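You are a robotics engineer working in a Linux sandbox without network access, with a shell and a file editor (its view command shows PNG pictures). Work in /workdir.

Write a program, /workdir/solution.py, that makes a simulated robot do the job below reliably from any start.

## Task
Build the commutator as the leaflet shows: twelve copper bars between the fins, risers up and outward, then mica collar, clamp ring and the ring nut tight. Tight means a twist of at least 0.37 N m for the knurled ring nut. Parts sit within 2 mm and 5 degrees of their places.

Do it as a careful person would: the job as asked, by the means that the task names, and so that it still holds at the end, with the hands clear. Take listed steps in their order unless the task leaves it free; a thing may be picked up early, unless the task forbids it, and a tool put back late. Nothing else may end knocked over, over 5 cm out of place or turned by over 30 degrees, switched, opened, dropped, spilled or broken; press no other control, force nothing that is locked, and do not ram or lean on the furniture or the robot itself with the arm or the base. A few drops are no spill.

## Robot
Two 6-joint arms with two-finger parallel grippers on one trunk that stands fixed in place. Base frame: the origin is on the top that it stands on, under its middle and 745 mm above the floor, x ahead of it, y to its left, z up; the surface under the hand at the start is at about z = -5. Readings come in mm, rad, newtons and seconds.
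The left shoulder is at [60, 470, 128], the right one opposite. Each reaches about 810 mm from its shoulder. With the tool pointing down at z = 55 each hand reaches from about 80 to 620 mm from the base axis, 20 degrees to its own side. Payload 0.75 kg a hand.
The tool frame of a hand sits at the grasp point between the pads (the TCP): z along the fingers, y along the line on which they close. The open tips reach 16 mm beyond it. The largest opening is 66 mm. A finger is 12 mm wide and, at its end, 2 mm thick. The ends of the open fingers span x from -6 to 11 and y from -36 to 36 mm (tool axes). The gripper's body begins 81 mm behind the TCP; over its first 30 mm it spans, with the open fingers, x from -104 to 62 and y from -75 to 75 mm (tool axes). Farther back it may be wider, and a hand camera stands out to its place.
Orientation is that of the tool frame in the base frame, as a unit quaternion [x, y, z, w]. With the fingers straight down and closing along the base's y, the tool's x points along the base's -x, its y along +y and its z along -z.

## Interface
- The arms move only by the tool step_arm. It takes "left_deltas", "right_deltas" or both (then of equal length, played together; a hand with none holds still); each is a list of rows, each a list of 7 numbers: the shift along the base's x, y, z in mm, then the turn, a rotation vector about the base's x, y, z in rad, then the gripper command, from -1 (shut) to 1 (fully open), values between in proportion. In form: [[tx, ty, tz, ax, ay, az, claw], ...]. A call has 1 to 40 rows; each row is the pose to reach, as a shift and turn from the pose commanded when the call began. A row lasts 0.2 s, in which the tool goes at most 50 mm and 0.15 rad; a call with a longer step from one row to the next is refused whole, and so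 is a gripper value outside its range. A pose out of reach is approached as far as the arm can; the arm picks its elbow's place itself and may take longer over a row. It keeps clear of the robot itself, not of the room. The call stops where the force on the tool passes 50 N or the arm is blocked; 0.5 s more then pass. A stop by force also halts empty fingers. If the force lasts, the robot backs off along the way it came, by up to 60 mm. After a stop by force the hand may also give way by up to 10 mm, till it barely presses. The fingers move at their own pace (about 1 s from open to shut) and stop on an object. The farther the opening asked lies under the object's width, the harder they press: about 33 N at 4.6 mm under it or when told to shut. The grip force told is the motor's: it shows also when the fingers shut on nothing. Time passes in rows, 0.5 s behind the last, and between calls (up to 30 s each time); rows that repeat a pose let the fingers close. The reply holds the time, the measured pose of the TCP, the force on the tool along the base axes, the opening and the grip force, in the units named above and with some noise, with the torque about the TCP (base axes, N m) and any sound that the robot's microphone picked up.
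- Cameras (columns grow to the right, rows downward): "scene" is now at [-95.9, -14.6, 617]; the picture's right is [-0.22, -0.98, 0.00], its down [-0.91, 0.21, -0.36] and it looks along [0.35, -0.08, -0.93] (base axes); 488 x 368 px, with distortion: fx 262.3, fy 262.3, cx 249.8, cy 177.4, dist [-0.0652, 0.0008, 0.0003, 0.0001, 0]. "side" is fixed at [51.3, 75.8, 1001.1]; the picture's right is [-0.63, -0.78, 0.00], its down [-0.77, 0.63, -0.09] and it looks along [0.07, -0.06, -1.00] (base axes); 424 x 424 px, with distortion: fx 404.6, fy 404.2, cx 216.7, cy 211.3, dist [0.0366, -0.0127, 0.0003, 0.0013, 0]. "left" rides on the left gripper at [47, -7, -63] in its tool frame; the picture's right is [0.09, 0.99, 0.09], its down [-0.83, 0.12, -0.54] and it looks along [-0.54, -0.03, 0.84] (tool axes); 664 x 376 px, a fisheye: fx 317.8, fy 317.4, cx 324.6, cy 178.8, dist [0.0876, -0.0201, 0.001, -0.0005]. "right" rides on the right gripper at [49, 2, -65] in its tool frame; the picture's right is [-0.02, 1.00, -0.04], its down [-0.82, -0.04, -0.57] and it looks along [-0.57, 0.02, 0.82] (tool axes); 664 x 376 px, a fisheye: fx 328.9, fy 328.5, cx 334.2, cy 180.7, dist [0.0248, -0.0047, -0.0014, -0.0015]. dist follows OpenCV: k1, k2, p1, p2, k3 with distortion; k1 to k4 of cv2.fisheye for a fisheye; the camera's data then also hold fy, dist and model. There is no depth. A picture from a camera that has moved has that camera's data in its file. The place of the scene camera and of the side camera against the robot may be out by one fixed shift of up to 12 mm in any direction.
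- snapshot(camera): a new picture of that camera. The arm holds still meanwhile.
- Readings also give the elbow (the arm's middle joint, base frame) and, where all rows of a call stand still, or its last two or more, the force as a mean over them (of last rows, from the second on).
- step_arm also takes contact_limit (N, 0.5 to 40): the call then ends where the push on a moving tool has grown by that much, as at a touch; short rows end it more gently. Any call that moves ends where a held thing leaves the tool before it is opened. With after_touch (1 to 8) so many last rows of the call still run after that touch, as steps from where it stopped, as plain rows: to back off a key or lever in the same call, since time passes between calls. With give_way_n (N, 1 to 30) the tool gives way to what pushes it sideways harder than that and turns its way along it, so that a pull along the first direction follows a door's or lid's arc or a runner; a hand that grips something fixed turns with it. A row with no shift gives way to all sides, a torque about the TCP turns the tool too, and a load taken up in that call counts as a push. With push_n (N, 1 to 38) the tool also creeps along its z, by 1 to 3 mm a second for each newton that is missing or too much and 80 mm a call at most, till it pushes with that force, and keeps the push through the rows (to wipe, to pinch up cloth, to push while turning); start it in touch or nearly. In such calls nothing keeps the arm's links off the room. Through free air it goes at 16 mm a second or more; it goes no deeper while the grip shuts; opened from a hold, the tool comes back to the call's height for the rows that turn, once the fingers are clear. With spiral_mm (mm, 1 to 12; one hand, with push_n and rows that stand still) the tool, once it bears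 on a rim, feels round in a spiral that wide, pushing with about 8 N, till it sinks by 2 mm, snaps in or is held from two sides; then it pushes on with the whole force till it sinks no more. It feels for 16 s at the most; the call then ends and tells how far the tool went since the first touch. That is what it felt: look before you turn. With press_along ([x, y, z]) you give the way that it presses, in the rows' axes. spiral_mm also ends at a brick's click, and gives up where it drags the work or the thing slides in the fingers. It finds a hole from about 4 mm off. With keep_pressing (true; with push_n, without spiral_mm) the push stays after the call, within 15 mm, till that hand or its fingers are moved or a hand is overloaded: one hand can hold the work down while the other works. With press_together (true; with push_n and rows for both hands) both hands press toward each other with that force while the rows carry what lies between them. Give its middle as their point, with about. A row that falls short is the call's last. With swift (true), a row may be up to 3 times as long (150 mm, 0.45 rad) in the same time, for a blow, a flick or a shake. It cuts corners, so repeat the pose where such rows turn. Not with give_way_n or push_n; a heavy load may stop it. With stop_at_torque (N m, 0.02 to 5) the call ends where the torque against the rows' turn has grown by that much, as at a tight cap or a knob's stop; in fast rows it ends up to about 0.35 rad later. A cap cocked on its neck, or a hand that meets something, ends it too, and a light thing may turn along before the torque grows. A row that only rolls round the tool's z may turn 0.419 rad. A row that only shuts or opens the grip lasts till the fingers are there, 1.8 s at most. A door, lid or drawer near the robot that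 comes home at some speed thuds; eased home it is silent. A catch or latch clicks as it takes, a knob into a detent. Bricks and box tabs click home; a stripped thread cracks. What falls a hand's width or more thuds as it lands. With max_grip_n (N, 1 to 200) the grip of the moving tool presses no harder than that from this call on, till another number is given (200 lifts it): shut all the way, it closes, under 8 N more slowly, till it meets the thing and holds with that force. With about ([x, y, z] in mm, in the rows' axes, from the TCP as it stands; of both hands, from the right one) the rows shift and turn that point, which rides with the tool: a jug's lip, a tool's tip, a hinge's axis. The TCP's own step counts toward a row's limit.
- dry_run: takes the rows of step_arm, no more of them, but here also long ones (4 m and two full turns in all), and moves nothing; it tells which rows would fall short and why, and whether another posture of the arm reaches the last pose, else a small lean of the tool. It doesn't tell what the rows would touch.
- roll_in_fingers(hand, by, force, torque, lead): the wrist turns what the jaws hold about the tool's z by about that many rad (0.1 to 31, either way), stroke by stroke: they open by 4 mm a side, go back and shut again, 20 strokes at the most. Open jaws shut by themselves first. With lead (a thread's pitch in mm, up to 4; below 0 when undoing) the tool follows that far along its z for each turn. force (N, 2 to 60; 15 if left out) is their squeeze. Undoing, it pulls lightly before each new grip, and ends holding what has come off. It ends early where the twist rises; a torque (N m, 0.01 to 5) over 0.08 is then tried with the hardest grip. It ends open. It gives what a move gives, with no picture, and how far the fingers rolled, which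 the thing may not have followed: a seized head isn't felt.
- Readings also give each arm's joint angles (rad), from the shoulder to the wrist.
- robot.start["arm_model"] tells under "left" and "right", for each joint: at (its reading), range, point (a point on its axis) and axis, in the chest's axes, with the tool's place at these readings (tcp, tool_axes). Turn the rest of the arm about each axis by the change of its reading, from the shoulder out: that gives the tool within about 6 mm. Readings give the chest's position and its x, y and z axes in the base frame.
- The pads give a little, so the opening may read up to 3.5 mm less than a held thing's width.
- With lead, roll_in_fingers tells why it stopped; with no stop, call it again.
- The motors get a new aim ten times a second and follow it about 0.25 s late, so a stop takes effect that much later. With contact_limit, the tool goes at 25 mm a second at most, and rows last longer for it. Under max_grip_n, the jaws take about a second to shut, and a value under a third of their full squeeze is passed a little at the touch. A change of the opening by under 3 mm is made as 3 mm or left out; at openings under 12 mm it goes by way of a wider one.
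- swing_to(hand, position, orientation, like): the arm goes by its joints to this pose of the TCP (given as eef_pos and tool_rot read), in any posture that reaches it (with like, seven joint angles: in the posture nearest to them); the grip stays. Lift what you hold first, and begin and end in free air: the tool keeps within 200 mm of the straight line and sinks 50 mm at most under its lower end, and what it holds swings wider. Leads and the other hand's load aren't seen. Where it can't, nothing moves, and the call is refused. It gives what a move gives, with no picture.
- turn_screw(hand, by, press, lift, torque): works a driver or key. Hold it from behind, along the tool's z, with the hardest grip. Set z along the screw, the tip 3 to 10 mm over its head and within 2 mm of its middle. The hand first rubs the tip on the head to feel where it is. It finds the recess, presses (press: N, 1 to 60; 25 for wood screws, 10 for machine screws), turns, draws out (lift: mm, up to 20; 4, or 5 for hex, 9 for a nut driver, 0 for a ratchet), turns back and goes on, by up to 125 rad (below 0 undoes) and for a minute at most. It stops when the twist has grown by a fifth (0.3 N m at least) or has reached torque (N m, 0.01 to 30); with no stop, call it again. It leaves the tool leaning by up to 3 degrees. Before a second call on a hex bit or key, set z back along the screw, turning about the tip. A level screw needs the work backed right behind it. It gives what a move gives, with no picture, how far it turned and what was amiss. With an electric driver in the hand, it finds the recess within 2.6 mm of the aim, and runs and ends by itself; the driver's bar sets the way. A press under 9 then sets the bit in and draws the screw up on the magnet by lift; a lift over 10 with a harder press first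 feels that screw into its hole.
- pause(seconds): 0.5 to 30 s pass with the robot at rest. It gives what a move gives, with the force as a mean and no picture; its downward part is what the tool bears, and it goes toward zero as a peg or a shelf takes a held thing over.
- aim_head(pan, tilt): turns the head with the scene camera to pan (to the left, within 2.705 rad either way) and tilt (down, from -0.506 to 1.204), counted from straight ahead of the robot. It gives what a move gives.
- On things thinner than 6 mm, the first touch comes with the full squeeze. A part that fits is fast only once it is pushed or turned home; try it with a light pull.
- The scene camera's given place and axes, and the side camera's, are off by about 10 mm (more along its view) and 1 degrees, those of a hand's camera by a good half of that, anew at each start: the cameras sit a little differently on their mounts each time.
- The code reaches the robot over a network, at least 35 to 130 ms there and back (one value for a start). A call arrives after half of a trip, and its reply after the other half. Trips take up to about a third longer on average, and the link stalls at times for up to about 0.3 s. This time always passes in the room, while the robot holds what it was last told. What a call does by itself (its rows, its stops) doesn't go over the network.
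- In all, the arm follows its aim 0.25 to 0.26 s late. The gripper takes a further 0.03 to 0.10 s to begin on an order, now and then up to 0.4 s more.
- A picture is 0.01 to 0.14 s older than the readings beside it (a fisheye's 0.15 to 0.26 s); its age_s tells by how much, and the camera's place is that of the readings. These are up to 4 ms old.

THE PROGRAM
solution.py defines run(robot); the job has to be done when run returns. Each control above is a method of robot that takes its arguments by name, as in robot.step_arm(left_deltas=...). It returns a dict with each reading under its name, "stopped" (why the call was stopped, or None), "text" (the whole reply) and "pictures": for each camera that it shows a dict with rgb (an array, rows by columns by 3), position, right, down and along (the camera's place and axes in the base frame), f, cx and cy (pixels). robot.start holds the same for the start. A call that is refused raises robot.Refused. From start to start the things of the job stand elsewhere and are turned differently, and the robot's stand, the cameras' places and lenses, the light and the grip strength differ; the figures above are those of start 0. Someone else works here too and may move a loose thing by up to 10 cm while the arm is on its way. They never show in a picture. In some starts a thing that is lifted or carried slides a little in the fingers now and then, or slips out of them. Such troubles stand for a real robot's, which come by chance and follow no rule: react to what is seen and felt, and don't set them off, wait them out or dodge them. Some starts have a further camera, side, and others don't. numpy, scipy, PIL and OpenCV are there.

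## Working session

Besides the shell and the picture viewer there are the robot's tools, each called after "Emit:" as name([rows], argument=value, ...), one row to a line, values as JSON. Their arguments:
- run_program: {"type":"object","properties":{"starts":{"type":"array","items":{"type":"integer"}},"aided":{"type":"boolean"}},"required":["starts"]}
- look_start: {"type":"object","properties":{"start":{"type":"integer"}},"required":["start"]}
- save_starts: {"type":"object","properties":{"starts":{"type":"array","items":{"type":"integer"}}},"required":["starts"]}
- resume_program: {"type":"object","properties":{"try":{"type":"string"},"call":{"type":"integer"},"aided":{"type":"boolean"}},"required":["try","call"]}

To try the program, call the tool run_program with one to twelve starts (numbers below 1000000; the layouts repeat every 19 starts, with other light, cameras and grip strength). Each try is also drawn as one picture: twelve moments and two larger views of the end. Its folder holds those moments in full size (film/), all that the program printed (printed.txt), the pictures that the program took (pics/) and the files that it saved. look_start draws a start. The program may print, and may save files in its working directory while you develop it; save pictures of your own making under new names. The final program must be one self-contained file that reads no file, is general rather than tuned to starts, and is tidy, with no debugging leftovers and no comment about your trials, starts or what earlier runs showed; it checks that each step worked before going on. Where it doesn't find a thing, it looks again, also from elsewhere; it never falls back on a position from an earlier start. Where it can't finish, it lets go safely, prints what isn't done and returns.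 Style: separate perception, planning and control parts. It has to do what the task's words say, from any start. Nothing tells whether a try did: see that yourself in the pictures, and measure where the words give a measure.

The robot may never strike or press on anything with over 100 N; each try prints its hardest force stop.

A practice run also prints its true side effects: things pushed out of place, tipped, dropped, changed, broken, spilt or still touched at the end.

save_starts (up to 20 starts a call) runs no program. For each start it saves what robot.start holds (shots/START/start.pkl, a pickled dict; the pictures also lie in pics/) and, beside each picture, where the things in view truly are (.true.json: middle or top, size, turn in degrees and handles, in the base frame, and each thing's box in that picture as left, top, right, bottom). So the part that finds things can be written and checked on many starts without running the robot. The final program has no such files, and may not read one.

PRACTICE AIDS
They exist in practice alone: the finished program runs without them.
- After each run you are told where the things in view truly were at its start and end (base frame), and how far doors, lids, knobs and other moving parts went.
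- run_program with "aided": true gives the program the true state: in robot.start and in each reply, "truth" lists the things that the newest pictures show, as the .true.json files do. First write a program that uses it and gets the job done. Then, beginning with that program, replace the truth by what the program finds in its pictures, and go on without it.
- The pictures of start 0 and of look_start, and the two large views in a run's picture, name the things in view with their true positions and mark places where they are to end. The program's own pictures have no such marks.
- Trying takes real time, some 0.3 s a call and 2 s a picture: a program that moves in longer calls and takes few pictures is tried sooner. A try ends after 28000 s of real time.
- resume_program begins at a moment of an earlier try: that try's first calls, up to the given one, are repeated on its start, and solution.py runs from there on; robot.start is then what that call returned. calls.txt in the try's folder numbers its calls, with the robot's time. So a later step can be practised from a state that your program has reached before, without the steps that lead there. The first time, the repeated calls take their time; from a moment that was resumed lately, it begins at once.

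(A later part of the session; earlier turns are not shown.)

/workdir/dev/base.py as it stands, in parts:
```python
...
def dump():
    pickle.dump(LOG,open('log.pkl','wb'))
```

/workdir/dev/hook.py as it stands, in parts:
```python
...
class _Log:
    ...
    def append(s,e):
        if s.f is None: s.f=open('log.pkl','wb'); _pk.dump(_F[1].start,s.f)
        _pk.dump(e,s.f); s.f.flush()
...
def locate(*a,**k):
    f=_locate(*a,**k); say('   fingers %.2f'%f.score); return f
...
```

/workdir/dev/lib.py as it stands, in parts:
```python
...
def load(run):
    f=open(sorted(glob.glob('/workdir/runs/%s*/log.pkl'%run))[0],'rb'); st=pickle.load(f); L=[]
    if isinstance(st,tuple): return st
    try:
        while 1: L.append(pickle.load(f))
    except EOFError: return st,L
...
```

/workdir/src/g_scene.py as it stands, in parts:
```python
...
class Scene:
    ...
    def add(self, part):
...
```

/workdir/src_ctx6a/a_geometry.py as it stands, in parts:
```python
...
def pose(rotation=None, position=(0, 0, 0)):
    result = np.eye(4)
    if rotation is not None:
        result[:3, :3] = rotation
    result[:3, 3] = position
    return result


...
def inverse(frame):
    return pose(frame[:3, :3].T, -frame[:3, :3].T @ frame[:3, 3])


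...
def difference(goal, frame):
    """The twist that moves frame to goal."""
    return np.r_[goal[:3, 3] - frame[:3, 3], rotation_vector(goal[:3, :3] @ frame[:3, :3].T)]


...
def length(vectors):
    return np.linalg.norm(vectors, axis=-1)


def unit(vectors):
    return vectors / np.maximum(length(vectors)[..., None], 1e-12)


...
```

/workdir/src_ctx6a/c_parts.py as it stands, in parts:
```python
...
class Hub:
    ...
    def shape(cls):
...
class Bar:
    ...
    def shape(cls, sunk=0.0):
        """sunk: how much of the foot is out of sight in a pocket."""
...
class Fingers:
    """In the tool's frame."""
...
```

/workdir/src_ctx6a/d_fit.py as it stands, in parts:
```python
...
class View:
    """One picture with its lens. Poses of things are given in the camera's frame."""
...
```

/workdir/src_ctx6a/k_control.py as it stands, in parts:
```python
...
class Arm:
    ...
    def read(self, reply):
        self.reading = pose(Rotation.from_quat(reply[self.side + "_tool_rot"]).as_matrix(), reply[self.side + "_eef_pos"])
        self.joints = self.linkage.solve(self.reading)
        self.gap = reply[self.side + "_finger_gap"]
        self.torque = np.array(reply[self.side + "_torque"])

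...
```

```bash
cd /workdir && cat dev/hook.py dev/lib.py dev/mk.sh dev/show.py dev/ed.py dev/tr.sh; ls runs | tail -50; df -h . | tail -1
```

```text
# ---- development hooks (not part of the final program)
import pickle as _pk, time as _time, traceback as _tb
np.set_printoptions(suppress=True, linewidth=200, precision=2)
class _Log:
    f=None
    def append(s,e):
        if s.f is None: s.f=open('log.pkl','wb'); _pk.dump(_F[1].start,s.f)
        _pk.dump(e,s.f); s.f.flush()
def _load(run):
    import glob; f=open(sorted(glob.glob('/workdir/runs/%s*/log.pkl'%run))[0],'rb'); st=_pk.load(f); L=[]
    if isinstance(st,tuple): return st
    try:
        while 1: L.append(_pk.load(f))
    except EOFError: return st,L
LOG=_Log(); _F=[None]
def say(*a):
    if _F[0] is None: _F[0]=open('say.txt','w')
    print(*a,file=_F[0],flush=True)
def tw(d): return np.r_[d[:3],np.degrees(d[3:])].round(1)
def fr(T): return np.r_[T[:3,3],np.degrees(T[:2,2]),np.degrees(heading(T))].round(1)
class Spy:
    def __init__(s,robot):
        s._r=robot; s.n=0; s.pics=0; s.old=[]
        if 'REPLAY' in globals():
            s.start,log=_load(REPLAY[0])
            s.old=[e for e in log if e[2] is not None and e[3]<=REPLAY[1]]
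        else: s.start=robot.start
        _F.append(s)
    def __getattr__(s,k):
        f=getattr(s._r,k)
        if not callable(f) or k=='Refused': return f
        def g(**kw):
            if s.n<len(s.old):
                k0,kw0,r,_=s.old[s.n]; assert k0==k,('replay differs',s.n+1,k0,k)
                for key in kw:
                    if key.endswith('deltas') and (key not in kw0 or np.abs(np.subtract(kw[key][-1],kw0[key][-1])).max()>.05): say('   REPLAY MISMATCH',s.n+1)
            else: r=f(**kw)
            s.n+=1; s.last=r; LOG.append((k,kw,r,s.n))
            if k=='snapshot': s.pics+=1
            STD=("left_mean","right_mean",'time_s','left_eef','left_tool','left_wrist','left_torque','left_finger','left_grip','left_joint ','left_elbow','right_eef','right_tool','right_wrist','right_torque','right_finger','right_grip','right_joint ','right_elbow','chest','head','left joints allow','right joints allow')
            ex=[l for l in r.get('text','').split('\n') if not l.startswith(STD)]
            if ex and k!='snapshot': say('   #%d'%s.n,k,ex)
            return r
        return g
_move=Arm.move
def move(self,*g,**k):
    d=_move(self,*g,**k); say('   #%d'%self.robot.n,self.side[0],'move',g[-1][:3,3].round(1),'left',tw(d),'F',self.robot.last[self.side+'_wrist_force'],'gap',self.gap,'Tz',self.robot.last[self.side+'_torque'][2],'T' if k.get('touching') else '')
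    LOG.append(('move',dict(side=self.side,goal=g[-1],cmd=self.command,q=self.joints,touch=k.get('touching')),None,self.robot.n)); return d
Arm.move=move
_run=run
def run(robot):
    t=_time.process_time()
    try: _run(Spy(robot))
    except BaseException: say(_tb.format_exc()); print(_tb.format_exc()[-600:])
    finally:
        import resource; print('cpu',round(_time.process_time()-t),'MB',resource.getrusage(resource.RUSAGE_SELF).ru_maxrss//1000)
_learn=Lag.learn
def learn(self,*a):
    LOG.append(('learn',dict(side=self.linkage.shoulder[1]>0,a=a),None,_F[1].n)); _learn(self,*a)
Lag.learn=learn
_QUIET=[0]
def _wrap(cls,name,quiet=False,after=None):
    f=getattr(cls,name)
    def g(self,*a,**k):
        if not _QUIET[0]: say('#%d'%_F[1].n,name.upper(),*[getattr(x,'NAME','') for x in a])
        _QUIET[0]+=quiet
        try: r=f(self,*a,**k)
        finally: _QUIET[0]-=quiet
        if after: after(self,r,*a)
        return r
    setattr(cls,name,g)
_find=Look.find
def find(self,shape,exp,doubt,things=(),*m,**k):
    f=_find(self,shape,exp,doubt,things,*m,**k)
    if not _QUIET[0]:
        d=difference(inverse(exp)@f.place,np.eye(4))
        say('   #%d'%self.n,'find',len(shape.points),'score %.2f sight %d'%(f.score,f.sight),fr(f.place),'vs exp',tw(d))
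        LOG.append(('fit',dict(name=len(shape.points),px=self.edges(shape,f.frame,self.blockers(things))[2],frame=f.frame,score=f.score,sight=f.sight,d=d,who=_tb.extract_stack()[-2].name,args=(exp,doubt,[(len(s.points),T) for s,T in things]),cal=(self.arm.side,self.joints,self.arm.offsets,self.arm.mount,self.arm.gap)),None,self.n))
    return f
Look.find=find
_li=Look.__init__
def li(self,p,arm):
    _li(self,p,arm); self.n=_F[1].n; LOG.append(('view',dict(side=arm.side,joints=arm.joints,gap=arm.gap,tag=_tb.extract_stack()[-3].name),None,self.n))
Look.__init__=li
def _cal(c,r,*a):
    if c.hub is not None: say('   cal',r,fr(c.hub),round(c.scale,4),[np.degrees(a.offsets).round(1) for a in c.arms])
    LOG.append(('cal',dict(hub=c.hub,scale=c.scale,arms={a.side:(a.offsets,a.mount) for a in c.arms}),None,_F[1].n))
_wrap(Calibration,'see_fingers',after=lambda c,r,*a: say('   score',r))
_wrap(Calibration,'spot_hub',True,_cal); _wrap(Calibration,'see_hub',after=lambda *a: _QUIET[0] or _cal(*a))
_wrap(Scene,'search',True,lambda s,r,*a: [say('   ',p.kind.NAME,fr(p.place),round(p.score,2)) for p in s.loose])
_wrap(Planner,'choose',after=lambda s,p,*a: say('   plan',p.arm.side,round(p.cost,2),fr(p.part.place),'lean',round(np.degrees(lean(p.part.place))),'tilt',round(np.degrees(slant(p.grip))),'slant',round(np.degrees(slant(p.pick))),'width',round(p.width,1),round(p.opening),'roll',p.arm.joints_for(p.pick)[5].round(2),*(['RESCUE'] if p.seat is None else ['->',fr(p.seat),p.arm.joints_for(p.seat@p.grip)[5].round(2),'slack',p.arm.linkage.slack(p.seat@p.grip).round()])))
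for _c,_ns in((Builder,('insert_bar','slip_on','inspect','over_nut','tighten','leave')),(Hands,('take','release','hand_over','set_down','free','see_held')),(Scout,('survey','seek'))):
    for _n in _ns: _wrap(_c,_n)
_wrap(Planner,'close_views',after=lambda s,r,a,p,sc: say('   examined',p.round(),len(r)))
_wrap(Scene,'suspects',True,lambda s,r,*a: say('   ',[p.round().tolist() for p in r[:5]]))
_wrap(Scene,'identify',True)
_wrap(Builder,'wring',after=lambda s,r,*a: (say('   twist',r,np.round(s.drags,2)),r and print('twist',round(r,2))))
_tumble=tumble
def tumble(*a):
    f=_tumble(*a); say('   tumble %.2f'%f.score,fr(f.frame),'lean',round(np.degrees(lean(f.frame))))
    for l in a[0]: LOG.append(('fit',dict(name='t',px=l.edges(a[1],inverse(l.camera)@f.frame)[2],score=f.score,sight=f.sight,d=np.zeros(6),who='tumble'),None,l.n))
    return f
_locate=locate
def locate(*a,**k):
    f=_locate(*a,**k); say('   fingers %.2f'%f.score); return f
def _ti(self,m):
    Exception.__init__(self,m)
    if 'torque' not in str(m) and 'twist' not in str(m): say('TROUBLE',m); print('trouble #%d'%_F[1].n,str(m)[:90])
Trouble.__init__=_ti
_roll=Arm.roll
def roll(self,a,*r,**k):
    try: _roll(self,a,*r,**k)
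    finally: say('   #%d roll %.1f'%(_F[1].n,np.degrees(a)),'q5 %.1f'%np.degrees(self.joints[5]),'tq',self.torque[2],'gap',self.gap,'F',_F[1].last[self.side+'_wrist_force'],'pad',apply(self.tool,Fingers.PAD).round(1))
Arm.roll=roll
_grip=Arm.grip
def grip(self,*a,**k):
    _grip(self,*a,**k); say('   #%d grip'%_F[1].n,np.round(a),'gap',self.gap,'pad',apply(self.tool,Fingers.PAD).round(1))
Arm.grip=grip
import glob,pickle,numpy as np,cv2,json,time
np.set_printoptions(suppress=True,linewidth=200,precision=3)
for f in sorted(glob.glob('/workdir/src/*.py')): exec(compile(open(f).read(),f,'exec'))
def snaps(run):
    out=[]
    for k,r in pickle.load(open(glob.glob(f'/workdir/runs/{run}*/log.pkl')[0],'rb')):
        if k=='snap':
            v=View(list(r['pictures'].values())[0]); v.r=r; v.tag=r['tag']; v.side=r['side']; v.raw=list(r['pictures'].values())[0]['rgb']; out.append(v)
    return out
def draw(v,items,sc=2,crop=None,blockers=(),text=None,gamma=0.7):
    im=((np.asarray(getattr(v,'raw',v.rgb))[...,::-1]/255.)**gamma*255).astype(np.uint8)
    im=cv2.resize(im,None,fx=sc,fy=sc,interpolation=cv2.INTER_CUBIC)
    allp=[]
    for n,(sh,fr) in enumerate(items):
        px=v.edges(sh,fr,blockers)[2]; allp.append(px)
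        for p in px: cv2.circle(im,tuple(np.round(((p+0.5)*sc-0.5)*16).astype(int)),12 if sc>1.5 else 6,[(0,255,0),(255,255,0),(0,255,255),(255,0,255)][n%4],-1,cv2.LINE_AA,4)
    if crop:
        c=(allp[0].min(0)+allp[0].max(0))/2*sc if len(allp) and len(allp[0]) else v.centre*sc
        im=cv2.getRectSubPix(im,crop,tuple(float(round(x))+.5 for x in c))
    if v.fisheye: im=np.ascontiguousarray(im[::-1,::-1])
    if text: cv2.putText(im,text,(4,16),0,0.5,(0,255,255),1)
    return im
def sheet(ims,cols,out='/workdir/tmp/a.png'):
    ims=list(ims)
    while len(ims)%cols: ims.append(np.zeros_like(ims[0]))
    cv2.imwrite(out,np.vstack([np.hstack(ims[i:i+cols]) for i in range(0,len(ims),cols)]))
def load(run):
    f=open(sorted(glob.glob('/workdir/runs/%s*/log.pkl'%run))[0],'rb'); st=pickle.load(f); L=[]
    if isinstance(st,tuple): return st
    try:
        while 1: L.append(pickle.load(f))
    except EOFError: return st,L
def survey(run):
    st,LOG=load(run)
    class Rb: start=st
    arms={s:Arm(Rb,s) for s in('left','right')}; cal=Calibration(list(arms.values()))
    for s,a in arms.items(): cal.see_fingers(a,View(st['pictures'][s]))
    V=[]
    for i,(k,kw,r,n) in enumerate(LOG):
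        if k=='view' and kw['tag']=='survey':
            a=arms[kw['side']]; p=LOG[i-1][2]['pictures'][a.side]; a.joints=kw['joints']; a.gap=kw['gap']; v=Look(p,a); v.raw=p['rgb']; v.n=n; V.append(v)
    return st,cal,V
def truth(s):
    T={}
    for cam in ('scene','side','left','right'):
        try: th=json.load(open(f'/workdir/shots/{s}/pics/000_{cam}.true.json'))['things']
        except Exception: continue
        for t in th: T[(t['name'],tuple(t['centre']))]=t
    return list(T.values())
def replay(run):
    """start, arms (final calibration), scene, {n: look factory}, log"""
    st,LOG=load(run)
    class Rb: start=st
    arms={s:Arm(Rb,s) for s in('left','right')}
    c=[kw for k,kw,r,n in LOG if k=='cal'][-1]
    for s,a in arms.items(): a.offsets,a.mount=c['arms'][s]
    pics={n:r['pictures'] for k,kw,r,n in LOG if k=='snapshot'}; views={n:kw for k,kw,r,n in LOG if k=='view'}
    def look(n):
        kw=views[n]; a=arms[kw['side']]; a.joints=kw['joints']; a.gap=kw['gap']; v=Look(pics[n][a.side],a); v.raw=pics[n][a.side]['rgb']; v.n=n; return v
    return Scene(c['hub'],c['scale']),views,look,LOG
NM={Collar:'mica',ClampRing:'steel',Nut:'knur',Bar:'copper'}
#!/bin/bash
# mk.sh [experiment] -> solution.py with dev hooks ; mk.sh final -> clean
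cd /workdir
if [ "$1" = final ]; then cat src/*.py > solution.py; else cat src/*.py $@ dev/hook.py > solution.py; fi
python -m py_compile solution.py && wc -l solution.py
# show.py run cols scale n1 n2 ... : pictures of calls with the fitted edges
import sys,pickle,glob,cv2,numpy as np
RUN,cols,sc=sys.argv[1],int(sys.argv[2]),float(sys.argv[3])
exec(open('/workdir/dev/lib.py').read()); st,LOG=load(RUN)
ims=[]
for a in sys.argv[4:]:
    plain=a.endswith('p'); a=a.rstrip('p'); crop=None
    if ':' in a: a,*crop=a.split(':'); crop=[int(c) for c in crop]
    n=int(a)
    r=[r for k,_,r,m in LOG if k=='snapshot' and m==n][0]; name,p=list(r['pictures'].items())[0]
    im=((p['rgb'][...,::-1]/255.)**0.75*255).astype(np.uint8); im=cv2.resize(im,None,fx=sc,fy=sc,interpolation=cv2.INTER_CUBIC if sc>1 else cv2.INTER_AREA)
    for i,f in enumerate([f for k,f,_,m in LOG if k=='fit' and m==n and not plain]):
        for q in f['px']: cv2.circle(im,tuple(np.round(((q+0.5)*sc-0.5)*16).astype(int)),10 if sc>1.5 else 3,[(0,255,0),(255,255,0),(0,255,255),(255,0,255)][i%4],-1,cv2.LINE_AA,4)
    if name in('left','right'): im=np.ascontiguousarray(im[::-1,::-1])
    if crop: im=cv2.getRectSubPix(im,(int(crop[2]*sc),int(crop[3]*sc)),(crop[0]*sc+.5,crop[1]*sc+.5))
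    cv2.putText(im,a,(4,16),0,0.5,(0,255,255),1); ims.append(im)
H=max(i.shape[0] for i in ims);W=max(i.shape[1] for i in ims)
ims=[np.pad(i,((0,H-i.shape[0]),(0,W-i.shape[1]),(0,0))) for i in ims]
while len(ims)%cols: ims.append(np.zeros_like(ims[0]))
cv2.imwrite('/workdir/tmp/a.png',np.vstack([np.hstack(ims[i:i+cols]) for i in range(0,len(ims),cols)]))
import glob
def sub(f,a,b):
    f=glob.glob('/workdir/src/%s_*.py'%f)[0] if len(f)==1 else f
    s=open(f).read(); assert s.count(a)==1,(f,a,s.count(a)); open(f,'w').write(s.replace(a,b))
def between(f,a,b,new):
    f=glob.glob('/workdir/src/%s_*.py'%f)[0] if len(f)==1 else f
    s=open(f).read(); assert s.count(a)==1,(f,a,s.count(a)); i=s.index(a); j=s.index(b,i) if b else len(s); open(f,'w').write(s[:i]+new+s[j:])
#!/bin/bash
# tr.sh RUN [from] [to] : say.txt without the survey's moves
awk -v a=${2:-0} -v b=${3:-99999} '{ if (match($0,/#[0-9]+/)) n=substr($0,RSTART+1,RLENGTH-1)+0 } /^#[0-9]+ [A-Z]/ {q=($2=="SURVEY"||$2=="SEARCH"||$2=="CLOSE_VIEWS")} n>=a && n<=b && (!q || /^#/ || /TROUBLE|examined/)' /workdir/runs/$1*/say.txt | sed -e 's/  */ /g' -e 's/\[ /[/g' -e 's/ \]/]/g' -e 's/ Tz [-0-9.]*//' | cut -c1-170
016_start10
016_start11
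016_start12
016_start15
016_start16
016_start17
016_start4
016_start5
016_start8
016_start9
023_start0
023_start12
023_start16
023_start18
023_start7
023_start9
024_start20
024_start21
024_start22
024_start23
024_start25
024_start26
024_start27
024_start28
024_start29
024_start37
025_start12
025_start16
025_start32
025_start34
025_start35
025_start9
026_start11
026_start14
026_start17
026_start19
026_start31
026_start5
027_start101
027_start102
027_start103
027_start104
027_start105
027_start106
027_start107
027_start108
027_start109
027_start110
027_start111
027_start112
/dev/vda        252G   11G   71G  14% /
```

```bash
cd /workdir && cat > tmp/fg0.py <<'E'
exec(open('/workdir/dev/lib.py').read())
import os
out=[]
for d in sorted(glob.glob('runs/0*_start*')):
    if not os.path.exists(d+'/log.pkl'): continue
    f=open(d+'/log.pkl','rb'); st=pickle.load(f); got={}
    if isinstance(st,tuple): continue
    n=0
    try:
        while 1:
            k,kw,r,m=pickle.load(f)
            if k=='snapshot':
                s=kw['camera']; got.setdefault(s,[]).append(r)
            if m>70: break
    except EOFError: pass
    for s in got:
        out.append((d[5:],s,[st]+got[s]))
        for r in [st]+got[s]:
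            pass
res=[]
for name,s,rs in out:
    res.append((name,s,[dict(pic=r['pictures'][s],gap=r[s+'_finger_gap'],pos=r[s+'_eef_pos'],rot=r[s+'_tool_rot']) for r in rs[:8]]))
pickle.dump(res,open('tmp/fingers.pkl','wb')); print(len(res),[len(r[2]) for r in res])
E
python tmp/fg0.py; ls -la tmp/fingers.pkl
cat > tmp/fg1.py <<'E'
exec(open('/workdir/dev/lib.py').read())
R=pickle.load(open('tmp/fingers.pkl','rb'))
doubt = np.array([9, 9, 9, 0.012, 0.012, 0.012])
for name,s,rs in R:
    row=[]
    for r in rs[:5]:
        v=View(r['pic']); reading=pose(Rotation.from_quat(r['rot']).as_matrix(),r['pos'])
        exp=inverse(v.given)@reading
        f=locate(v,Fingers.shape(r['gap']),exp,doubt)
        d=difference(inverse(exp)@f.frame,np.eye(4))
        row.append('%.2f %5.1f %5.1f %5.1f'%(f.score,*d[:3]))
    print(name.ljust(13),s[0],' | '.join(row))
E
python tmp/fg1.py
```

```text
Traceback (most recent call last):
  File "/workdir/tmp/fg0.py", line 22, in <module>
    res.append((name,s,[dict(pic=r['pictures'][s],gap=r[s+'_finger_gap'],pos=r[s+'_eef_pos'],rot=r[s+'_tool_rot']) for r in rs[:8]]))
                                                      ~^^^^^^^^^^^^^^^^^
KeyError: 'left_finger_gap'
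ls: cannot access 'tmp/fingers.pkl': No such file or directory
Traceback (most recent call last):
  File "/workdir/tmp/fg1.py", line 2, in <module>
    R=pickle.load(open('tmp/fingers.pkl','rb'))
                  ~~~~^^^^^^^^^^^^^^^^^^^^^^^^
FileNotFoundError: [Errno 2] No such file or directory: 'tmp/fingers.pkl'
```

```bash
cd /workdir && python - <<'E'
import re
s=open('tmp/fg0.py').read()
s=s.replace("""            if k=='snapshot':
                s=kw['camera']; got.setdefault(s,[]).append(r)""","""            if k=='step_arm': last=r
            if k=='snapshot':
                s=kw['camera']; got.setdefault(s,[]).append({**last,**r})""")
open('tmp/fg0.py','w').write(s)
E
python tmp/fg0.py | cut -c1-200; python tmp/fg1.py
```

```text
100 [8, 8, 8, 8, 8, 8, 8, 8, 8, 8, 8, 8, 8, 8, 8, 8, 8, 8, 8, 8, 8, 8, 8, 8, 8, 8, 8, 8, 8, 8, 8, 8, 8, 8, 8, 8, 8, 8, 8, 8, 8, 8, 8, 8, 8, 8, 8, 8, 8, 8, 8, 8, 8, 8, 8, 8, 8, 8, 8, 8, 8, 8, 8, 8, 8, 
016_start10   l 0.79  -1.1  -4.3  -4.4 | 0.76  -1.1  -4.4  -4.2 | 0.77  -1.2  -4.7  -4.3 | 0.69  -0.9  -4.2  -4.3 | 0.62  -1.3  -4.1  -4.2
016_start10   r 0.77   1.3  -3.6   4.9 | 0.76   1.2  -3.3   4.8 | 0.71   1.1  -3.5   4.7 | 0.73   1.0  -3.3   4.8 | 0.71   1.0  -3.5   5.1
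016_start11   l 0.77   8.8  -3.1  -2.2 | 0.73   8.9  -3.3  -2.1 | 0.76   8.9  -3.0  -2.0 | 0.70   8.7  -2.9  -2.2 | 0.75   9.0  -3.0  -2.3
016_start11   r 0.75  11.2   0.9 -11.8 | 0.74  11.4   1.0 -11.8 | 0.74  11.7   0.9 -11.9 | 0.73  11.5   0.9 -11.8 | 0.74  11.5   0.7 -12.0
016_start12   l 0.73  -2.3  -1.6  -4.1 | 0.71  -2.3  -2.0  -4.2 | 0.72  -2.5  -2.0  -4.2 | 0.69  -2.4  -2.2  -4.2 | 0.67  -2.3  -1.9  -4.1
016_start12   r 0.76  -7.9   2.2   0.1 | 0.72  -8.1   2.3   0.2 | 0.75  -8.3   2.3  -0.2 | 0.65  -8.0   2.5   0.2 | 0.56  -8.4   2.5   0.8
016_start15   l 0.79   7.8 -10.7  -4.1 | 0.70   8.0 -10.7  -3.8 | 0.73   8.0 -10.9  -3.9 | 0.71   7.9 -10.8  -4.2 | 0.70   7.7 -10.7  -4.4
016_start15   r 0.80   6.2   0.4  -6.1 | 0.74   5.8   0.1  -6.0 | 0.75   5.9   0.3  -6.4 | 0.68   6.0   0.4  -6.0 | 0.67   6.0   0.6  -6.2
016_start16   l 0.73   2.8   0.4  -7.3 | 0.68   3.0   0.8  -7.6 | 0.68   3.0   0.8  -7.5 | 0.63   2.8   0.8  -7.6 | 0.66   2.7   1.0  -7.3
016_start16   r 0.77  -2.2  -1.1   0.9 | 0.76  -1.8  -0.9   1.2 | 0.78  -2.0  -1.0   1.3 | 0.70  -1.9  -0.9   1.2 | 0.72  -1.7  -0.9   1.4
016_start17   l 0.73   1.4  -0.8  -8.8 | 0.66   1.5  -0.5  -8.6 | 0.70   1.4  -0.7  -8.5 | 0.69   1.4  -0.5  -8.6 | 0.63   1.3  -0.8  -8.6
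016_start17   r 0.80  -1.5  -4.6  12.1 | 0.77  -1.5  -4.5  11.7 | 0.75  -1.7  -4.6  11.9 | 0.67  -1.3  -5.1  12.1 | 0.66  -1.8  -4.8  12.1
016_start4    l 0.76  -1.3  -3.4   1.2 | 0.75  -0.9  -3.5   0.9 | 0.74  -1.1  -3.8   1.3 | 0.72  -0.8  -3.6   1.1 | 0.70  -1.1  -3.9   1.3
016_start4    r 0.75  -0.1  -1.8  -2.9 | 0.73   0.1  -1.6  -3.1 | 0.74   0.1  -1.8  -3.2 | 0.67  -0.4  -1.7  -3.3 | 0.68  -0.1  -1.6  -3.2
016_start5    l 0.76   7.6   3.9  -2.2 | 0.73   7.8   3.9  -2.3 | 0.72   7.9   3.8  -2.4 | 0.73   7.8   4.2  -2.2 | 0.68   7.9   3.9  -2.1
016_start5    r 0.73  -2.3  -0.5   8.5 | 0.71  -2.4  -0.5   8.2 | 0.71  -2.2  -0.5   8.3 | 0.65  -2.2  -0.5   8.5 | 0.62  -2.2  -0.4   8.9
016_start8    l 0.77   8.9  -4.9 -10.2 | 0.68   8.7  -4.6 -10.2 | 0.72   8.8  -4.7 -10.1 | 0.69   8.9  -5.0 -10.2 | 0.64   8.5  -4.6 -10.4
016_start8    r 0.77  -3.4   5.2   3.7 | 0.73  -3.5   5.4   4.1 | 0.74  -3.7   5.5   3.8 | 0.70  -3.7   5.4   4.1 | 0.68  -3.5   5.5   4.4
016_start9    l 0.74  -8.6  -1.5  13.0 | 0.67  -8.5  -1.3  13.1 | 0.74  -8.8  -1.6  12.8 | 0.66  -8.6  -1.4  13.3 | 0.61  -8.9  -1.7  13.2
016_start9    r 0.76  -0.5  -1.7   0.8 | 0.71  -0.9  -1.6   1.1 | 0.75  -0.5  -1.6   0.5 | 0.69  -0.7  -1.7   0.8 | 0.65  -0.8  -1.8   1.0
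023_start0    l 0.77   1.1   0.0  -3.5 | 0.71   1.6   0.2  -3.2 | 0.71   1.5  -0.1  -3.2 | 0.65   1.5   0.1  -3.1 | 0.68   1.4  -0.1  -3.2
023_start0    r 0.77 -12.2  -3.0  10.6 | 0.78 -11.9  -3.0  10.4 | 0.74 -12.3  -2.8  10.8 | 0.74 -12.0  -3.0  10.9 | 0.70 -12.3  -3.0  10.8
023_start12   l 0.73  -2.3  -1.6  -4.1 | 0.71  -2.3  -1.8  -4.1 | 0.72  -2.4  -2.1  -4.4 | 0.69  -2.3  -1.8  -4.1 | 0.67  -2.5  -2.1  -3.8
023_start12   r 0.76  -7.9   2.2   0.1 | 0.73  -7.9   2.3   0.1 | 0.75  -8.3   2.5   0.2 | 0.64  -7.9   2.2   0.4 | 0.56  -8.1   2.5   0.4
023_start16   l 0.73   2.8   0.4  -7.3 | 0.69   3.0   0.8  -7.6 | 0.68   3.0   0.7  -7.5 | 0.63   2.8   0.9  -7.5 | 0.65   2.7   0.9  -7.3
023_start16   r 0.77  -2.2  -1.1   0.9 | 0.76  -1.8  -0.9   1.1 | 0.79  -1.8  -1.1   1.3 | 0.69  -2.0  -1.0   1.2 | 0.70  -1.7  -1.0   1.5
023_start18   l 0.72  -9.1  -8.1   2.6 | 0.69  -9.0  -8.2   2.7 | 0.68  -8.9  -8.2   2.6 | 0.64  -8.9  -8.0   2.4 | 0.69  -9.1  -8.0   3.0
023_start18   r 0.74   2.6   5.8  -0.6 | 0.69   2.7   5.5  -0.9 | 0.68   2.9   5.4  -0.5 | 0.75   2.8   5.9  -0.6 | 0.77   2.3   5.4  -0.7
023_start7    l 0.76   6.4  -1.6   0.2 | 0.76   6.3  -1.7   0.2 | 0.77   6.3  -1.6   0.3 | 0.73   6.6  -1.5   0.3 | 0.70   6.3  -1.6   0.3
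023_start7    r 0.79   4.3   2.4   4.9 | 0.71   4.6   2.3   5.0 | 0.74   4.6   2.4   5.1 | 0.69   4.6   2.4   5.1 | 0.68   4.5   2.7   5.4
023_start9    l 0.74  -8.6  -1.5  13.0 | 0.68  -8.6  -1.4  13.2 | 0.75  -8.8  -1.5  12.9 | 0.66  -8.6  -1.4  13.4 | 0.57  -8.9  -1.7  13.3
023_start9    r 0.76  -0.5  -1.7   0.8 | 0.72  -0.9  -1.5   1.0 | 0.75  -0.6  -1.7   0.4 | 0.69  -0.7  -1.7   0.7 | 0.68  -0.8  -1.8   0.8
024_start20   l 0.77  -0.2  -3.1  -0.4 | 0.71  -0.4  -3.4  -0.1 | 0.74  -0.3  -3.2   0.2 | 0.74  -0.2  -3.1  -0.2 | 0.68  -0.4  -3.1   0.0
024_start20   r 0.73   3.0   4.5  -3.3 | 0.69   2.8   4.4  -2.8 | 0.75   2.9   4.6  -2.8 | 0.68   3.0   4.4  -2.8 | 0.69   2.9   4.5  -3.0
024_start21   l 0.81   2.9   0.8  -5.9 | 0.77   3.2   0.7  -6.1 | 0.79   2.9   0.7  -6.0 | 0.79   3.1   0.7  -5.9 | 0.75   2.9   0.7  -5.8
024_start21   r 0.71   6.9   5.0  -7.0 | 0.64   7.3   5.6  -7.4 | 0.74   7.0   5.4  -7.5 | 0.63   7.2   5.2  -7.0 | 0.70   7.2   5.3  -7.2
024_start22   l 0.72   3.5  -0.2  -8.1 | 0.70   3.3  -0.2  -8.2 | 0.73   3.4  -0.1  -8.4 | 0.72   3.5  -0.1  -8.1 | 0.69   3.6  -0.4  -8.1
024_start22   r 0.75  10.0   6.7 -11.2 | 0.71  10.4   6.7 -10.6 | 0.75  10.3   7.1 -10.8 | 0.68  10.2   6.6 -10.5 | 0.61  10.1   6.6 -10.2
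024_start23   l 0.79   3.7  -4.3  -1.1 | 0.74   4.0  -4.4  -1.0 | 0.78   3.9  -4.1  -1.0 | 0.78   4.1  -4.2  -0.8 | 0.73   3.9  -4.0  -1.1
024_start23   r 0.72  -7.0   0.8  -1.5 | 0.69  -7.4   0.8  -1.7 | 0.68  -7.1   1.1  -1.5 | 0.65  -7.4   0.7  -1.4 | 0.58  -6.9   0.7  -1.7
024_start25   l 0.78  -9.9  -7.0   6.6 | 0.79  -9.4  -6.9   7.1 | 0.79  -9.7  -7.0   6.7 | 0.73  -9.7  -7.0   7.1 | 0.74  -9.6  -7.0   7.1
024_start25   r 0.72   2.7   1.4  -1.7 | 0.66   2.8   0.9  -1.6 | 0.70   2.4   1.0  -2.0 | 0.57   2.7   0.9  -1.7 | 0.61   2.6   1.2  -1.4
024_start26   l 0.78  -1.1  -2.8   4.5 | 0.76  -1.0  -2.8   4.8 | 0.78  -1.0  -2.8   4.8 | 0.71  -0.8  -2.8   5.1 | 0.73  -0.9  -2.8   4.7
024_start26   r 0.74   0.9   4.6  -0.2 | 0.66   0.7   5.0  -0.3 | 0.71   0.5   4.8  -0.0 | 0.66   0.6   4.8   0.0 | 0.63   0.8   4.8   0.2
024_start27   l 0.76  -0.9   2.1   4.0 | 0.69  -1.2   2.2   4.3 | 0.74  -0.8   2.2   3.9 | 0.71  -0.8   2.4   4.0 | 0.68  -1.1   2.3   3.8
024_start27   r 0.76   4.5   5.2  -0.1 | 0.73   4.2   4.8   0.2 | 0.75   4.4   5.2   0.0 | 0.69   4.3   4.9   0.1 | 0.70   4.4   5.0   0.4
024_start28   l 0.73   3.5  -7.1  -0.8 | 0.57   3.3  -6.7  -0.8 | 0.66   3.2  -7.0  -0.5 | 0.65   3.2  -6.6  -0.5 | 0.63   3.2  -7.1  -0.6
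024_start28   r 0.71   2.1   1.6  -2.8 | 0.72   2.6   1.7  -3.0 | 0.75   2.5   1.4  -3.0 | 0.74   2.5   1.7  -2.8 | 0.72   2.5   1.8  -2.4
024_start29   l 0.73  -5.3  -3.8  -3.8 | 0.71  -5.3  -4.2  -3.7 | 0.72  -5.4  -4.0  -3.7 | 0.70  -5.2  -4.1  -3.7 | 0.65  -5.2  -3.6  -4.1
024_start29   r 0.71   3.7   3.8  -9.4 | 0.64   3.4   3.7  -9.2 | 0.66   3.3   3.7  -9.2 | 0.63   3.3   3.7  -9.4 | 0.64   3.1   3.9  -9.5
024_start37   l 0.77  -2.6  -3.3  -1.0 | 0.80  -2.4  -3.4  -1.1 | 0.76  -2.2  -3.2  -1.1 | 0.75  -2.4  -3.2  -1.2 | 0.71  -2.3  -3.8  -1.0
024_start37   r 0.72   1.9  -1.7  -6.5 | 0.66   1.8  -1.5  -6.5 | 0.74   1.8  -1.8  -6.6 | 0.68   1.7  -1.5  -6.5 | 0.66   1.8  -1.3  -6.2
025_start12   l 0.73  -2.3  -1.6  -4.1 | 0.73  -2.4  -1.9  -4.2 | 0.74  -2.3  -2.3  -4.2 | 0.71  -2.2  -1.8  -4.3 | 0.65  -2.6  -1.7  -4.3
025_start12   r 0.76  -7.9   2.2   0.1 | 0.70  -8.0   2.6   0.3 | 0.72  -8.0   2.4   0.3 | 0.67  -8.2   2.1   0.1 | 0.67  -8.2   2.3   0.8
025_start16   l 0.73   2.8   0.4  -7.3 | 0.66   3.1   0.8  -7.6 | 0.70   3.0   0.7  -7.4 | 0.70   2.9   0.5  -7.5 | 0.61   3.2   0.6  -7.2
025_start16   r 0.77  -2.2  -1.1   0.9 | 0.75  -1.7  -0.8   1.2 | 0.75  -2.1  -0.8   1.4 | 0.67  -2.0  -1.2   1.2 | 0.75  -2.3  -0.9   1.0
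025_start32   l 0.76  -1.5  -5.2  -3.0 | 0.73  -1.6  -5.3  -3.6 | 0.74  -1.8  -5.2  -3.2 | 0.71  -1.6  -5.3  -2.9 | 0.76  -1.5  -5.2  -3.1
025_start32   r 0.83   0.5  -5.9  -9.9 | 0.73   0.6  -5.9  -9.7 | 0.77   0.2  -5.6  -9.8 | 0.75   0.7  -5.8  -9.7 | 0.72   0.6  -6.0  -9.4
025_start34   l 0.76   8.2  -2.7 -11.6 | 0.64   8.1  -2.7 -11.5 | 0.68   8.0  -2.7 -11.4 | 0.67   8.0  -2.7 -11.7 | 0.71   8.2  -2.8 -11.2
025_start34   r 0.84  -7.5  -1.8  13.1 | 0.70  -7.6  -1.8  13.1 | 0.74  -7.5  -1.6  13.1 | 0.70  -7.4  -2.0  12.9 | 0.76  -7.4  -2.0  13.0
025_start35   l 0.79  -0.3   2.8   3.3 | 0.72   0.1   2.5   3.5 | 0.74   0.1   2.7   3.0 | 0.68   0.2   2.6   3.5 | 0.60   0.2   2.7   3.4
025_start35   r 0.78  -3.0  -5.7  -2.7 | 0.72  -3.0  -5.5  -2.4 | 0.76  -3.1  -5.2  -2.5 | 0.68  -3.4  -5.4  -2.5 | 0.69  -3.3  -5.5  -2.6
025_start9    l 0.74  -8.6  -1.5  13.0 | 0.62  -8.6  -1.3  13.1 | 0.68  -8.6  -1.5  12.8 | 0.68  -8.7  -1.2  13.1 | 0.65  -8.9  -1.2  13.3
025_start9    r 0.76  -0.5  -1.7   0.8 | 0.75  -0.9  -1.5   1.1 | 0.78  -0.9  -1.5   0.7 | 0.72  -0.6  -1.7   1.0 | 0.71  -0.7  -1.9   0.6
026_start11   l 0.77   8.8  -3.1  -2.2 | 0.75   8.9  -3.4  -2.1 | 0.78   8.8  -3.1  -2.0 | 0.75   8.8  -3.3  -2.3 | 0.73   8.7  -2.8  -1.9
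026_start11   r 0.75  11.2   0.9 -11.8 | 0.72  11.4   0.9 -11.8 | 0.75  11.3   1.1 -12.1 | 0.72  11.5   0.9 -11.9 | 0.68  11.5   1.0 -11.8
026_start14   l 0.71  -6.7  -5.4   0.6 | 0.72  -6.8  -5.1   0.5 | 0.74  -6.6  -5.5   0.8 | 0.74  -6.4  -5.2   0.4 | 0.67  -6.8  -5.4   0.7
026_start14   r 0.78  -7.2  -0.9   9.0 | 0.72  -7.7  -0.6   9.2 | 0.75  -7.3  -0.7   9.0 | 0.70  -7.4  -0.7   9.1 | 0.71  -7.2  -0.5   9.1
026_start17   l 0.73   1.4  -0.8  -8.8 | 0.67   1.5  -0.4  -8.5 | 0.68   1.5  -0.6  -8.6 | 0.69   1.4  -0.4  -8.7 | 0.60   1.6  -0.7  -8.6
026_start17   r 0.80  -1.5  -4.6  12.1 | 0.75  -1.6  -4.6  11.7 | 0.78  -1.3  -5.0  12.1 | 0.69  -1.8  -4.7  12.1 | 0.74  -1.4  -4.8  12.0
026_start19   l 0.78   0.9   2.9  -3.9 | 0.72   0.7   3.5  -3.5 | 0.73   0.9   3.1  -3.8 | 0.70   1.0   3.2  -4.0 | 0.72   0.9   3.3  -3.5
026_start19   r 0.74  -8.6  -2.3   2.1 | 0.68  -7.9  -2.7   2.0 | 0.71  -8.2  -2.7   2.2 | 0.68  -8.3  -2.7   2.1 | 0.67  -8.4  -2.5   1.9
026_start31   l 0.79  -5.3  -5.0   3.8 | 0.78  -5.0  -5.1   4.1 | 0.80  -5.3  -4.6   4.0 | 0.75  -5.1  -5.1   4.2 | 0.69  -5.4  -5.1   3.9
026_start31   r 0.81  -7.3  -1.8   6.6 | 0.72  -7.4  -2.0   6.4 | 0.73  -7.4  -1.8   6.1 | 0.69  -7.5  -1.9   6.6 | 0.72  -7.3  -1.9   6.4
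026_start5    l 0.76   7.6   3.9  -2.2 | 0.73   7.7   4.0  -2.3 | 0.75   7.8   3.8  -2.5 | 0.73   7.7   4.0  -2.4 | 0.69   7.9   3.6  -2.0
026_start5    r 0.73  -2.3  -0.5   8.5 | 0.72  -2.4  -0.4   8.3 | 0.71  -2.5  -0.7   8.4 | 0.58  -2.3  -0.7   8.6 | 0.70  -2.4  -0.3   8.7
027_start101  l 0.77  -6.4   2.5   2.9 | 0.75  -6.2   2.5   2.4 | 0.76  -6.3   2.7   2.5 | 0.76  -6.2   2.8   2.6 | 0.64  -6.4   2.4   2.5
027_start101  r 0.74  -5.6   1.9   2.4 | 0.69  -5.8   2.0   2.4 | 0.73  -5.8   2.2   2.3 | 0.63  -5.8   1.9   2.5 | 0.70  -5.7   2.0   2.2
027_start102  l 0.76  -4.4   1.4  -2.3 | 0.73  -4.6   1.2  -2.1 | 0.76  -4.5   1.3  -2.2 | 0.76  -4.5   1.8  -2.1 | 0.70  -4.5   1.4  -2.2
027_start102  r 0.79  -4.3   1.2   8.2 | 0.66  -4.4   1.0   8.4 | 0.74  -4.4   1.4   8.3 | 0.71  -4.4   1.0   8.1 | 0.66  -4.6   1.5   8.7
027_start103  l 0.81  -0.4  -3.3  11.9 | 0.75  -0.3  -3.1  12.3 | 0.78  -0.5  -3.1  12.3 | 0.77  -0.3  -3.1  12.0 | 0.76  -0.3  -3.2  12.0
027_start103  r 0.79   4.5   2.3  -1.4 | 0.75   4.5   2.7  -1.4 | 0.77   4.5   2.5  -1.6 | 0.70   4.5   2.6  -1.4 | 0.65   4.3   2.7  -1.6
027_start104  l 0.74  -4.3   1.5   8.5 | 0.71  -3.9   1.8   9.0 | 0.74  -4.0   1.9   8.9 | 0.74  -4.0   1.6   8.5 | 0.69  -4.1   1.2   9.3
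027_start104  r 0.77  -5.2   5.9  12.0 | 0.78  -5.3   5.7  12.5 | 0.80  -4.7   5.8  12.6 | 0.75  -5.3   6.1  12.4 | 0.70  -5.6   6.1  12.6
027_start105  l 0.75  -3.0  -3.6   3.8 | 0.76  -3.2  -3.2   3.3 | 0.77  -3.3  -3.2   3.3 | 0.79  -3.3  -3.2   3.6 | 0.71  -2.9  -3.2   3.9
027_start105  r 0.72   4.7   0.6   5.2 | 0.77   4.7   0.7   4.9 | 0.77   4.8   0.6   5.1 | 0.72   4.6   0.6   5.0 | 0.63   4.7   0.5   4.8
027_start106  l 0.68  -3.8   1.6   3.0 | 0.68  -3.8   2.0   2.6 | 0.72  -4.1   1.6   2.4 | 0.70  -3.7   1.6   2.8 | 0.65  -3.7   1.6   2.9
027_start106  r 0.79   2.9   2.6  -2.3 | 0.75   2.8   2.4  -2.3 | 0.79   3.1   2.5  -2.4 | 0.70   3.0   2.6  -2.2 | 0.72   2.6   2.1  -2.3
027_start107  l 0.76   4.0  -0.8  -3.9 | 0.75   3.4  -0.5  -3.5 | 0.77   3.9  -0.5  -3.9 | 0.75   3.7  -0.6  -3.9 | 0.69   3.7  -0.4  -3.6
027_start107  r 0.78  12.5   4.2  -9.1 | 0.71  12.3   4.2  -9.2 | 0.72  12.4   4.2  -9.7 | 0.71  12.1   4.3  -9.2 | 0.67  12.5   4.1  -9.2
027_start108  l 0.78   8.0  -0.9  -7.2 | 0.71   7.6  -0.9  -7.3 | 0.76   7.6  -0.9  -7.1 | 0.71   7.8  -0.8  -7.2 | 0.67   8.1  -0.8  -7.2
027_start108  r 0.78  -0.5   4.3  -4.2 | 0.72  -0.3   4.5  -4.3 | 0.74  -0.4   4.7  -4.3 | 0.73  -0.4   4.2  -4.0 | 0.69  -0.9   4.1  -4.0
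027_start109  l 0.71   2.7  -7.9  -3.6 | 0.69   2.6  -7.9  -3.8 | 0.70   2.9  -7.8  -3.5 | 0.67   2.8  -8.0  -3.2 | 0.67   2.7  -7.9  -3.3
027_start109  r 0.72   6.2   0.6  -4.2 | 0.71   6.2   0.2  -4.6 | 0.75   5.9   0.2  -4.5 | 0.67   5.9   0.5  -4.4 | 0.61   6.1   0.6  -4.5
027_start110  l 0.78   1.2  -5.8  -6.7 | 0.62   1.1  -5.5  -6.7 | 0.68   1.2  -5.7  -6.4 | 0.64   1.0  -6.1  -6.3 | 0.71   1.0  -5.9  -6.4
027_start110  r 0.77  -1.4   4.6   5.2 | 0.70  -1.5   4.4   5.3 | 0.71  -1.3   4.7   5.5 | 0.65  -1.3   4.6   5.0 | 0.69  -1.4   4.7   5.1
027_start111  l 0.81   3.8  -1.1  -8.8 | 0.73   4.1  -1.2  -8.8 | 0.76   4.1  -1.0  -9.1 | 0.75   4.0  -1.5  -8.6 | 0.60   4.0  -1.1  -8.6
027_start111  r 0.81 -11.7  -5.3  18.0 | 0.54  -7.7  -8.6   7.2 | 0.53  -7.8  -8.7   7.0 | 0.68 -11.9  -5.4  18.1 | 0.77 -11.4  -5.6  17.3
027_start112  l 0.80   6.4   4.0   2.6 | 0.74   6.1   3.9   2.4 | 0.76   6.4   4.2   2.2 | 0.73   6.3   3.9   2.6 | 0.69   6.1   3.8   2.5
027_start112  r 0.77   0.8   4.8  -0.9 | 0.77   0.5   4.6  -0.3 | 0.77   0.6   4.7  -0.3 | 0.73   0.6   4.6  -0.3 | 0.74   0.5   4.6  -0.5
```

```bash
cd /workdir && cat > tmp/fg2.py <<'E'
exec(open('/workdir/dev/lib.py').read())
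import sys
R=pickle.load(open('tmp/fingers.pkl','rb'))
rng=np.random.default_rng(0)
cfgs=[(9,4),(16,4),(16,8),(18,12)]
bad={c:[] for c in cfgs}; T={c:0 for c in cfgs}; low=[]
seen=set()
for name,s,rs in R:
    key=(name.split('_')[1],s)
    if key in seen: continue
    seen.add(key)
    r=rs[0]; v=View(r['pic']); reading=pose(Rotation.from_quat(r['rot']).as_matrix(),r['pos'])
    exp=inverse(v.given)@reading
    true=locate(v,Fingers.shape(r['gap']),exp,np.array([9,9,9,.012,.012,.012])).frame
    r=rs[1]; v=View(r['pic'])
    ray=unit(true[:3,3])
    for t in range(3):
        e=exp.copy(); lat=rng.normal(size=3); lat-=ray*(lat@ray)
        e[:3,3]=true[:3,3]+ray*rng.choice([-1,1])*rng.uniform(15,30)+unit(lat)*rng.uniform(0,18)
        for c in cfgs:
            t0=time.time()
            f=locate(v,Fingers.shape(r['gap']),e,np.array([c[0]]*3+[.012]*3),keep=c[1]); T[c]+=time.time()-t0
            err=length(f.frame[:3,3]-true[:3,3])
            if err>1.5: bad[c].append((name,s[0],round(err,1),round(f.score,2)))
            elif c==cfgs[2]: low.append(f.score)
for c in cfgs: print(c,len(bad[c]),'of',3*len(seen),'t %.2f'%(T[c]/3/len(seen)),bad[c][:12], 'max bad score',max([b[3] for b in bad[c]]+[0]))
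print(np.sort(low)[:10])
E
python tmp/fg2.py
```

```text
Still running in the background as job /tmp/bash_jobs.1000/d5ec96cf14a5 (pid 16436).
```

```bash
cat /tmp/bash_jobs.1000/d5ec96cf14a5/stdout
```

```text
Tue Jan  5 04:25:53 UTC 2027
(9, 4) 143 of 246 t 0.37 [('016_start10', 'l', np.float64(4.8), np.float64(0.45)), ('016_start10', 'l', np.float64(9.9), np.float64(0.43)), ('016_start10', 'r', np.float64(14.8), np.float64(0.34)), ('016_start11', 'l', np.float64(45.6), np.float64(0.39)), ('016_start12', 'l', np.float64(23.5), np.float64(0.3)), ('016_start12', 'l', np.float64(7.9), np.float64(0.33)), ('016_start12', 'l', np.float64(11.5), np.float64(0.42)), ('016_start12', 'r', np.float64(11.2), np.float64(0.47)), ('016_start12', 'r', np.float64(12.9), np.float64(0.35)), ('016_start15', 'l', np.float64(9.4), np.float64(0.39)), ('016_start15', 'l', np.float64(4.3), np.float64(0.45)), ('016_start15', 'l', np.float64(11.8), np.float64(0.35))] max bad score 0.54
(16, 4) 4 of 246 t 0.59 [('016_start11', 'l', np.float64(3.1), np.float64(0.37)), ('016_start11', 'r', np.float64(46.4), np.float64(0.44)), ('016_start17', 'l', np.float64(5.0), np.float64(0.31)), ('024_start29', 'r', np.float64(1.9), np.float64(0.43))] max bad score 0.44
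(16, 8) 3 of 246 t 0.64 [('016_start11', 'l', np.float64(3.2), np.float64(0.37)), ('016_start17', 'l', np.float64(4.7), np.float64(0.31)), ('024_start29', 'r', np.float64(1.9), np.float64(0.43))] max bad score 0.43
(18, 12) 2 of 246 t 0.74 [('016_start11', 'l', np.float64(2.4), np.float64(0.46)), ('024_start29', 'r', np.float64(2.2), np.float64(0.43))] max bad score 0.46
[0.577 0.578 0.579 0.624 0.625 0.626 0.636 0.636 0.637 0.639]
```

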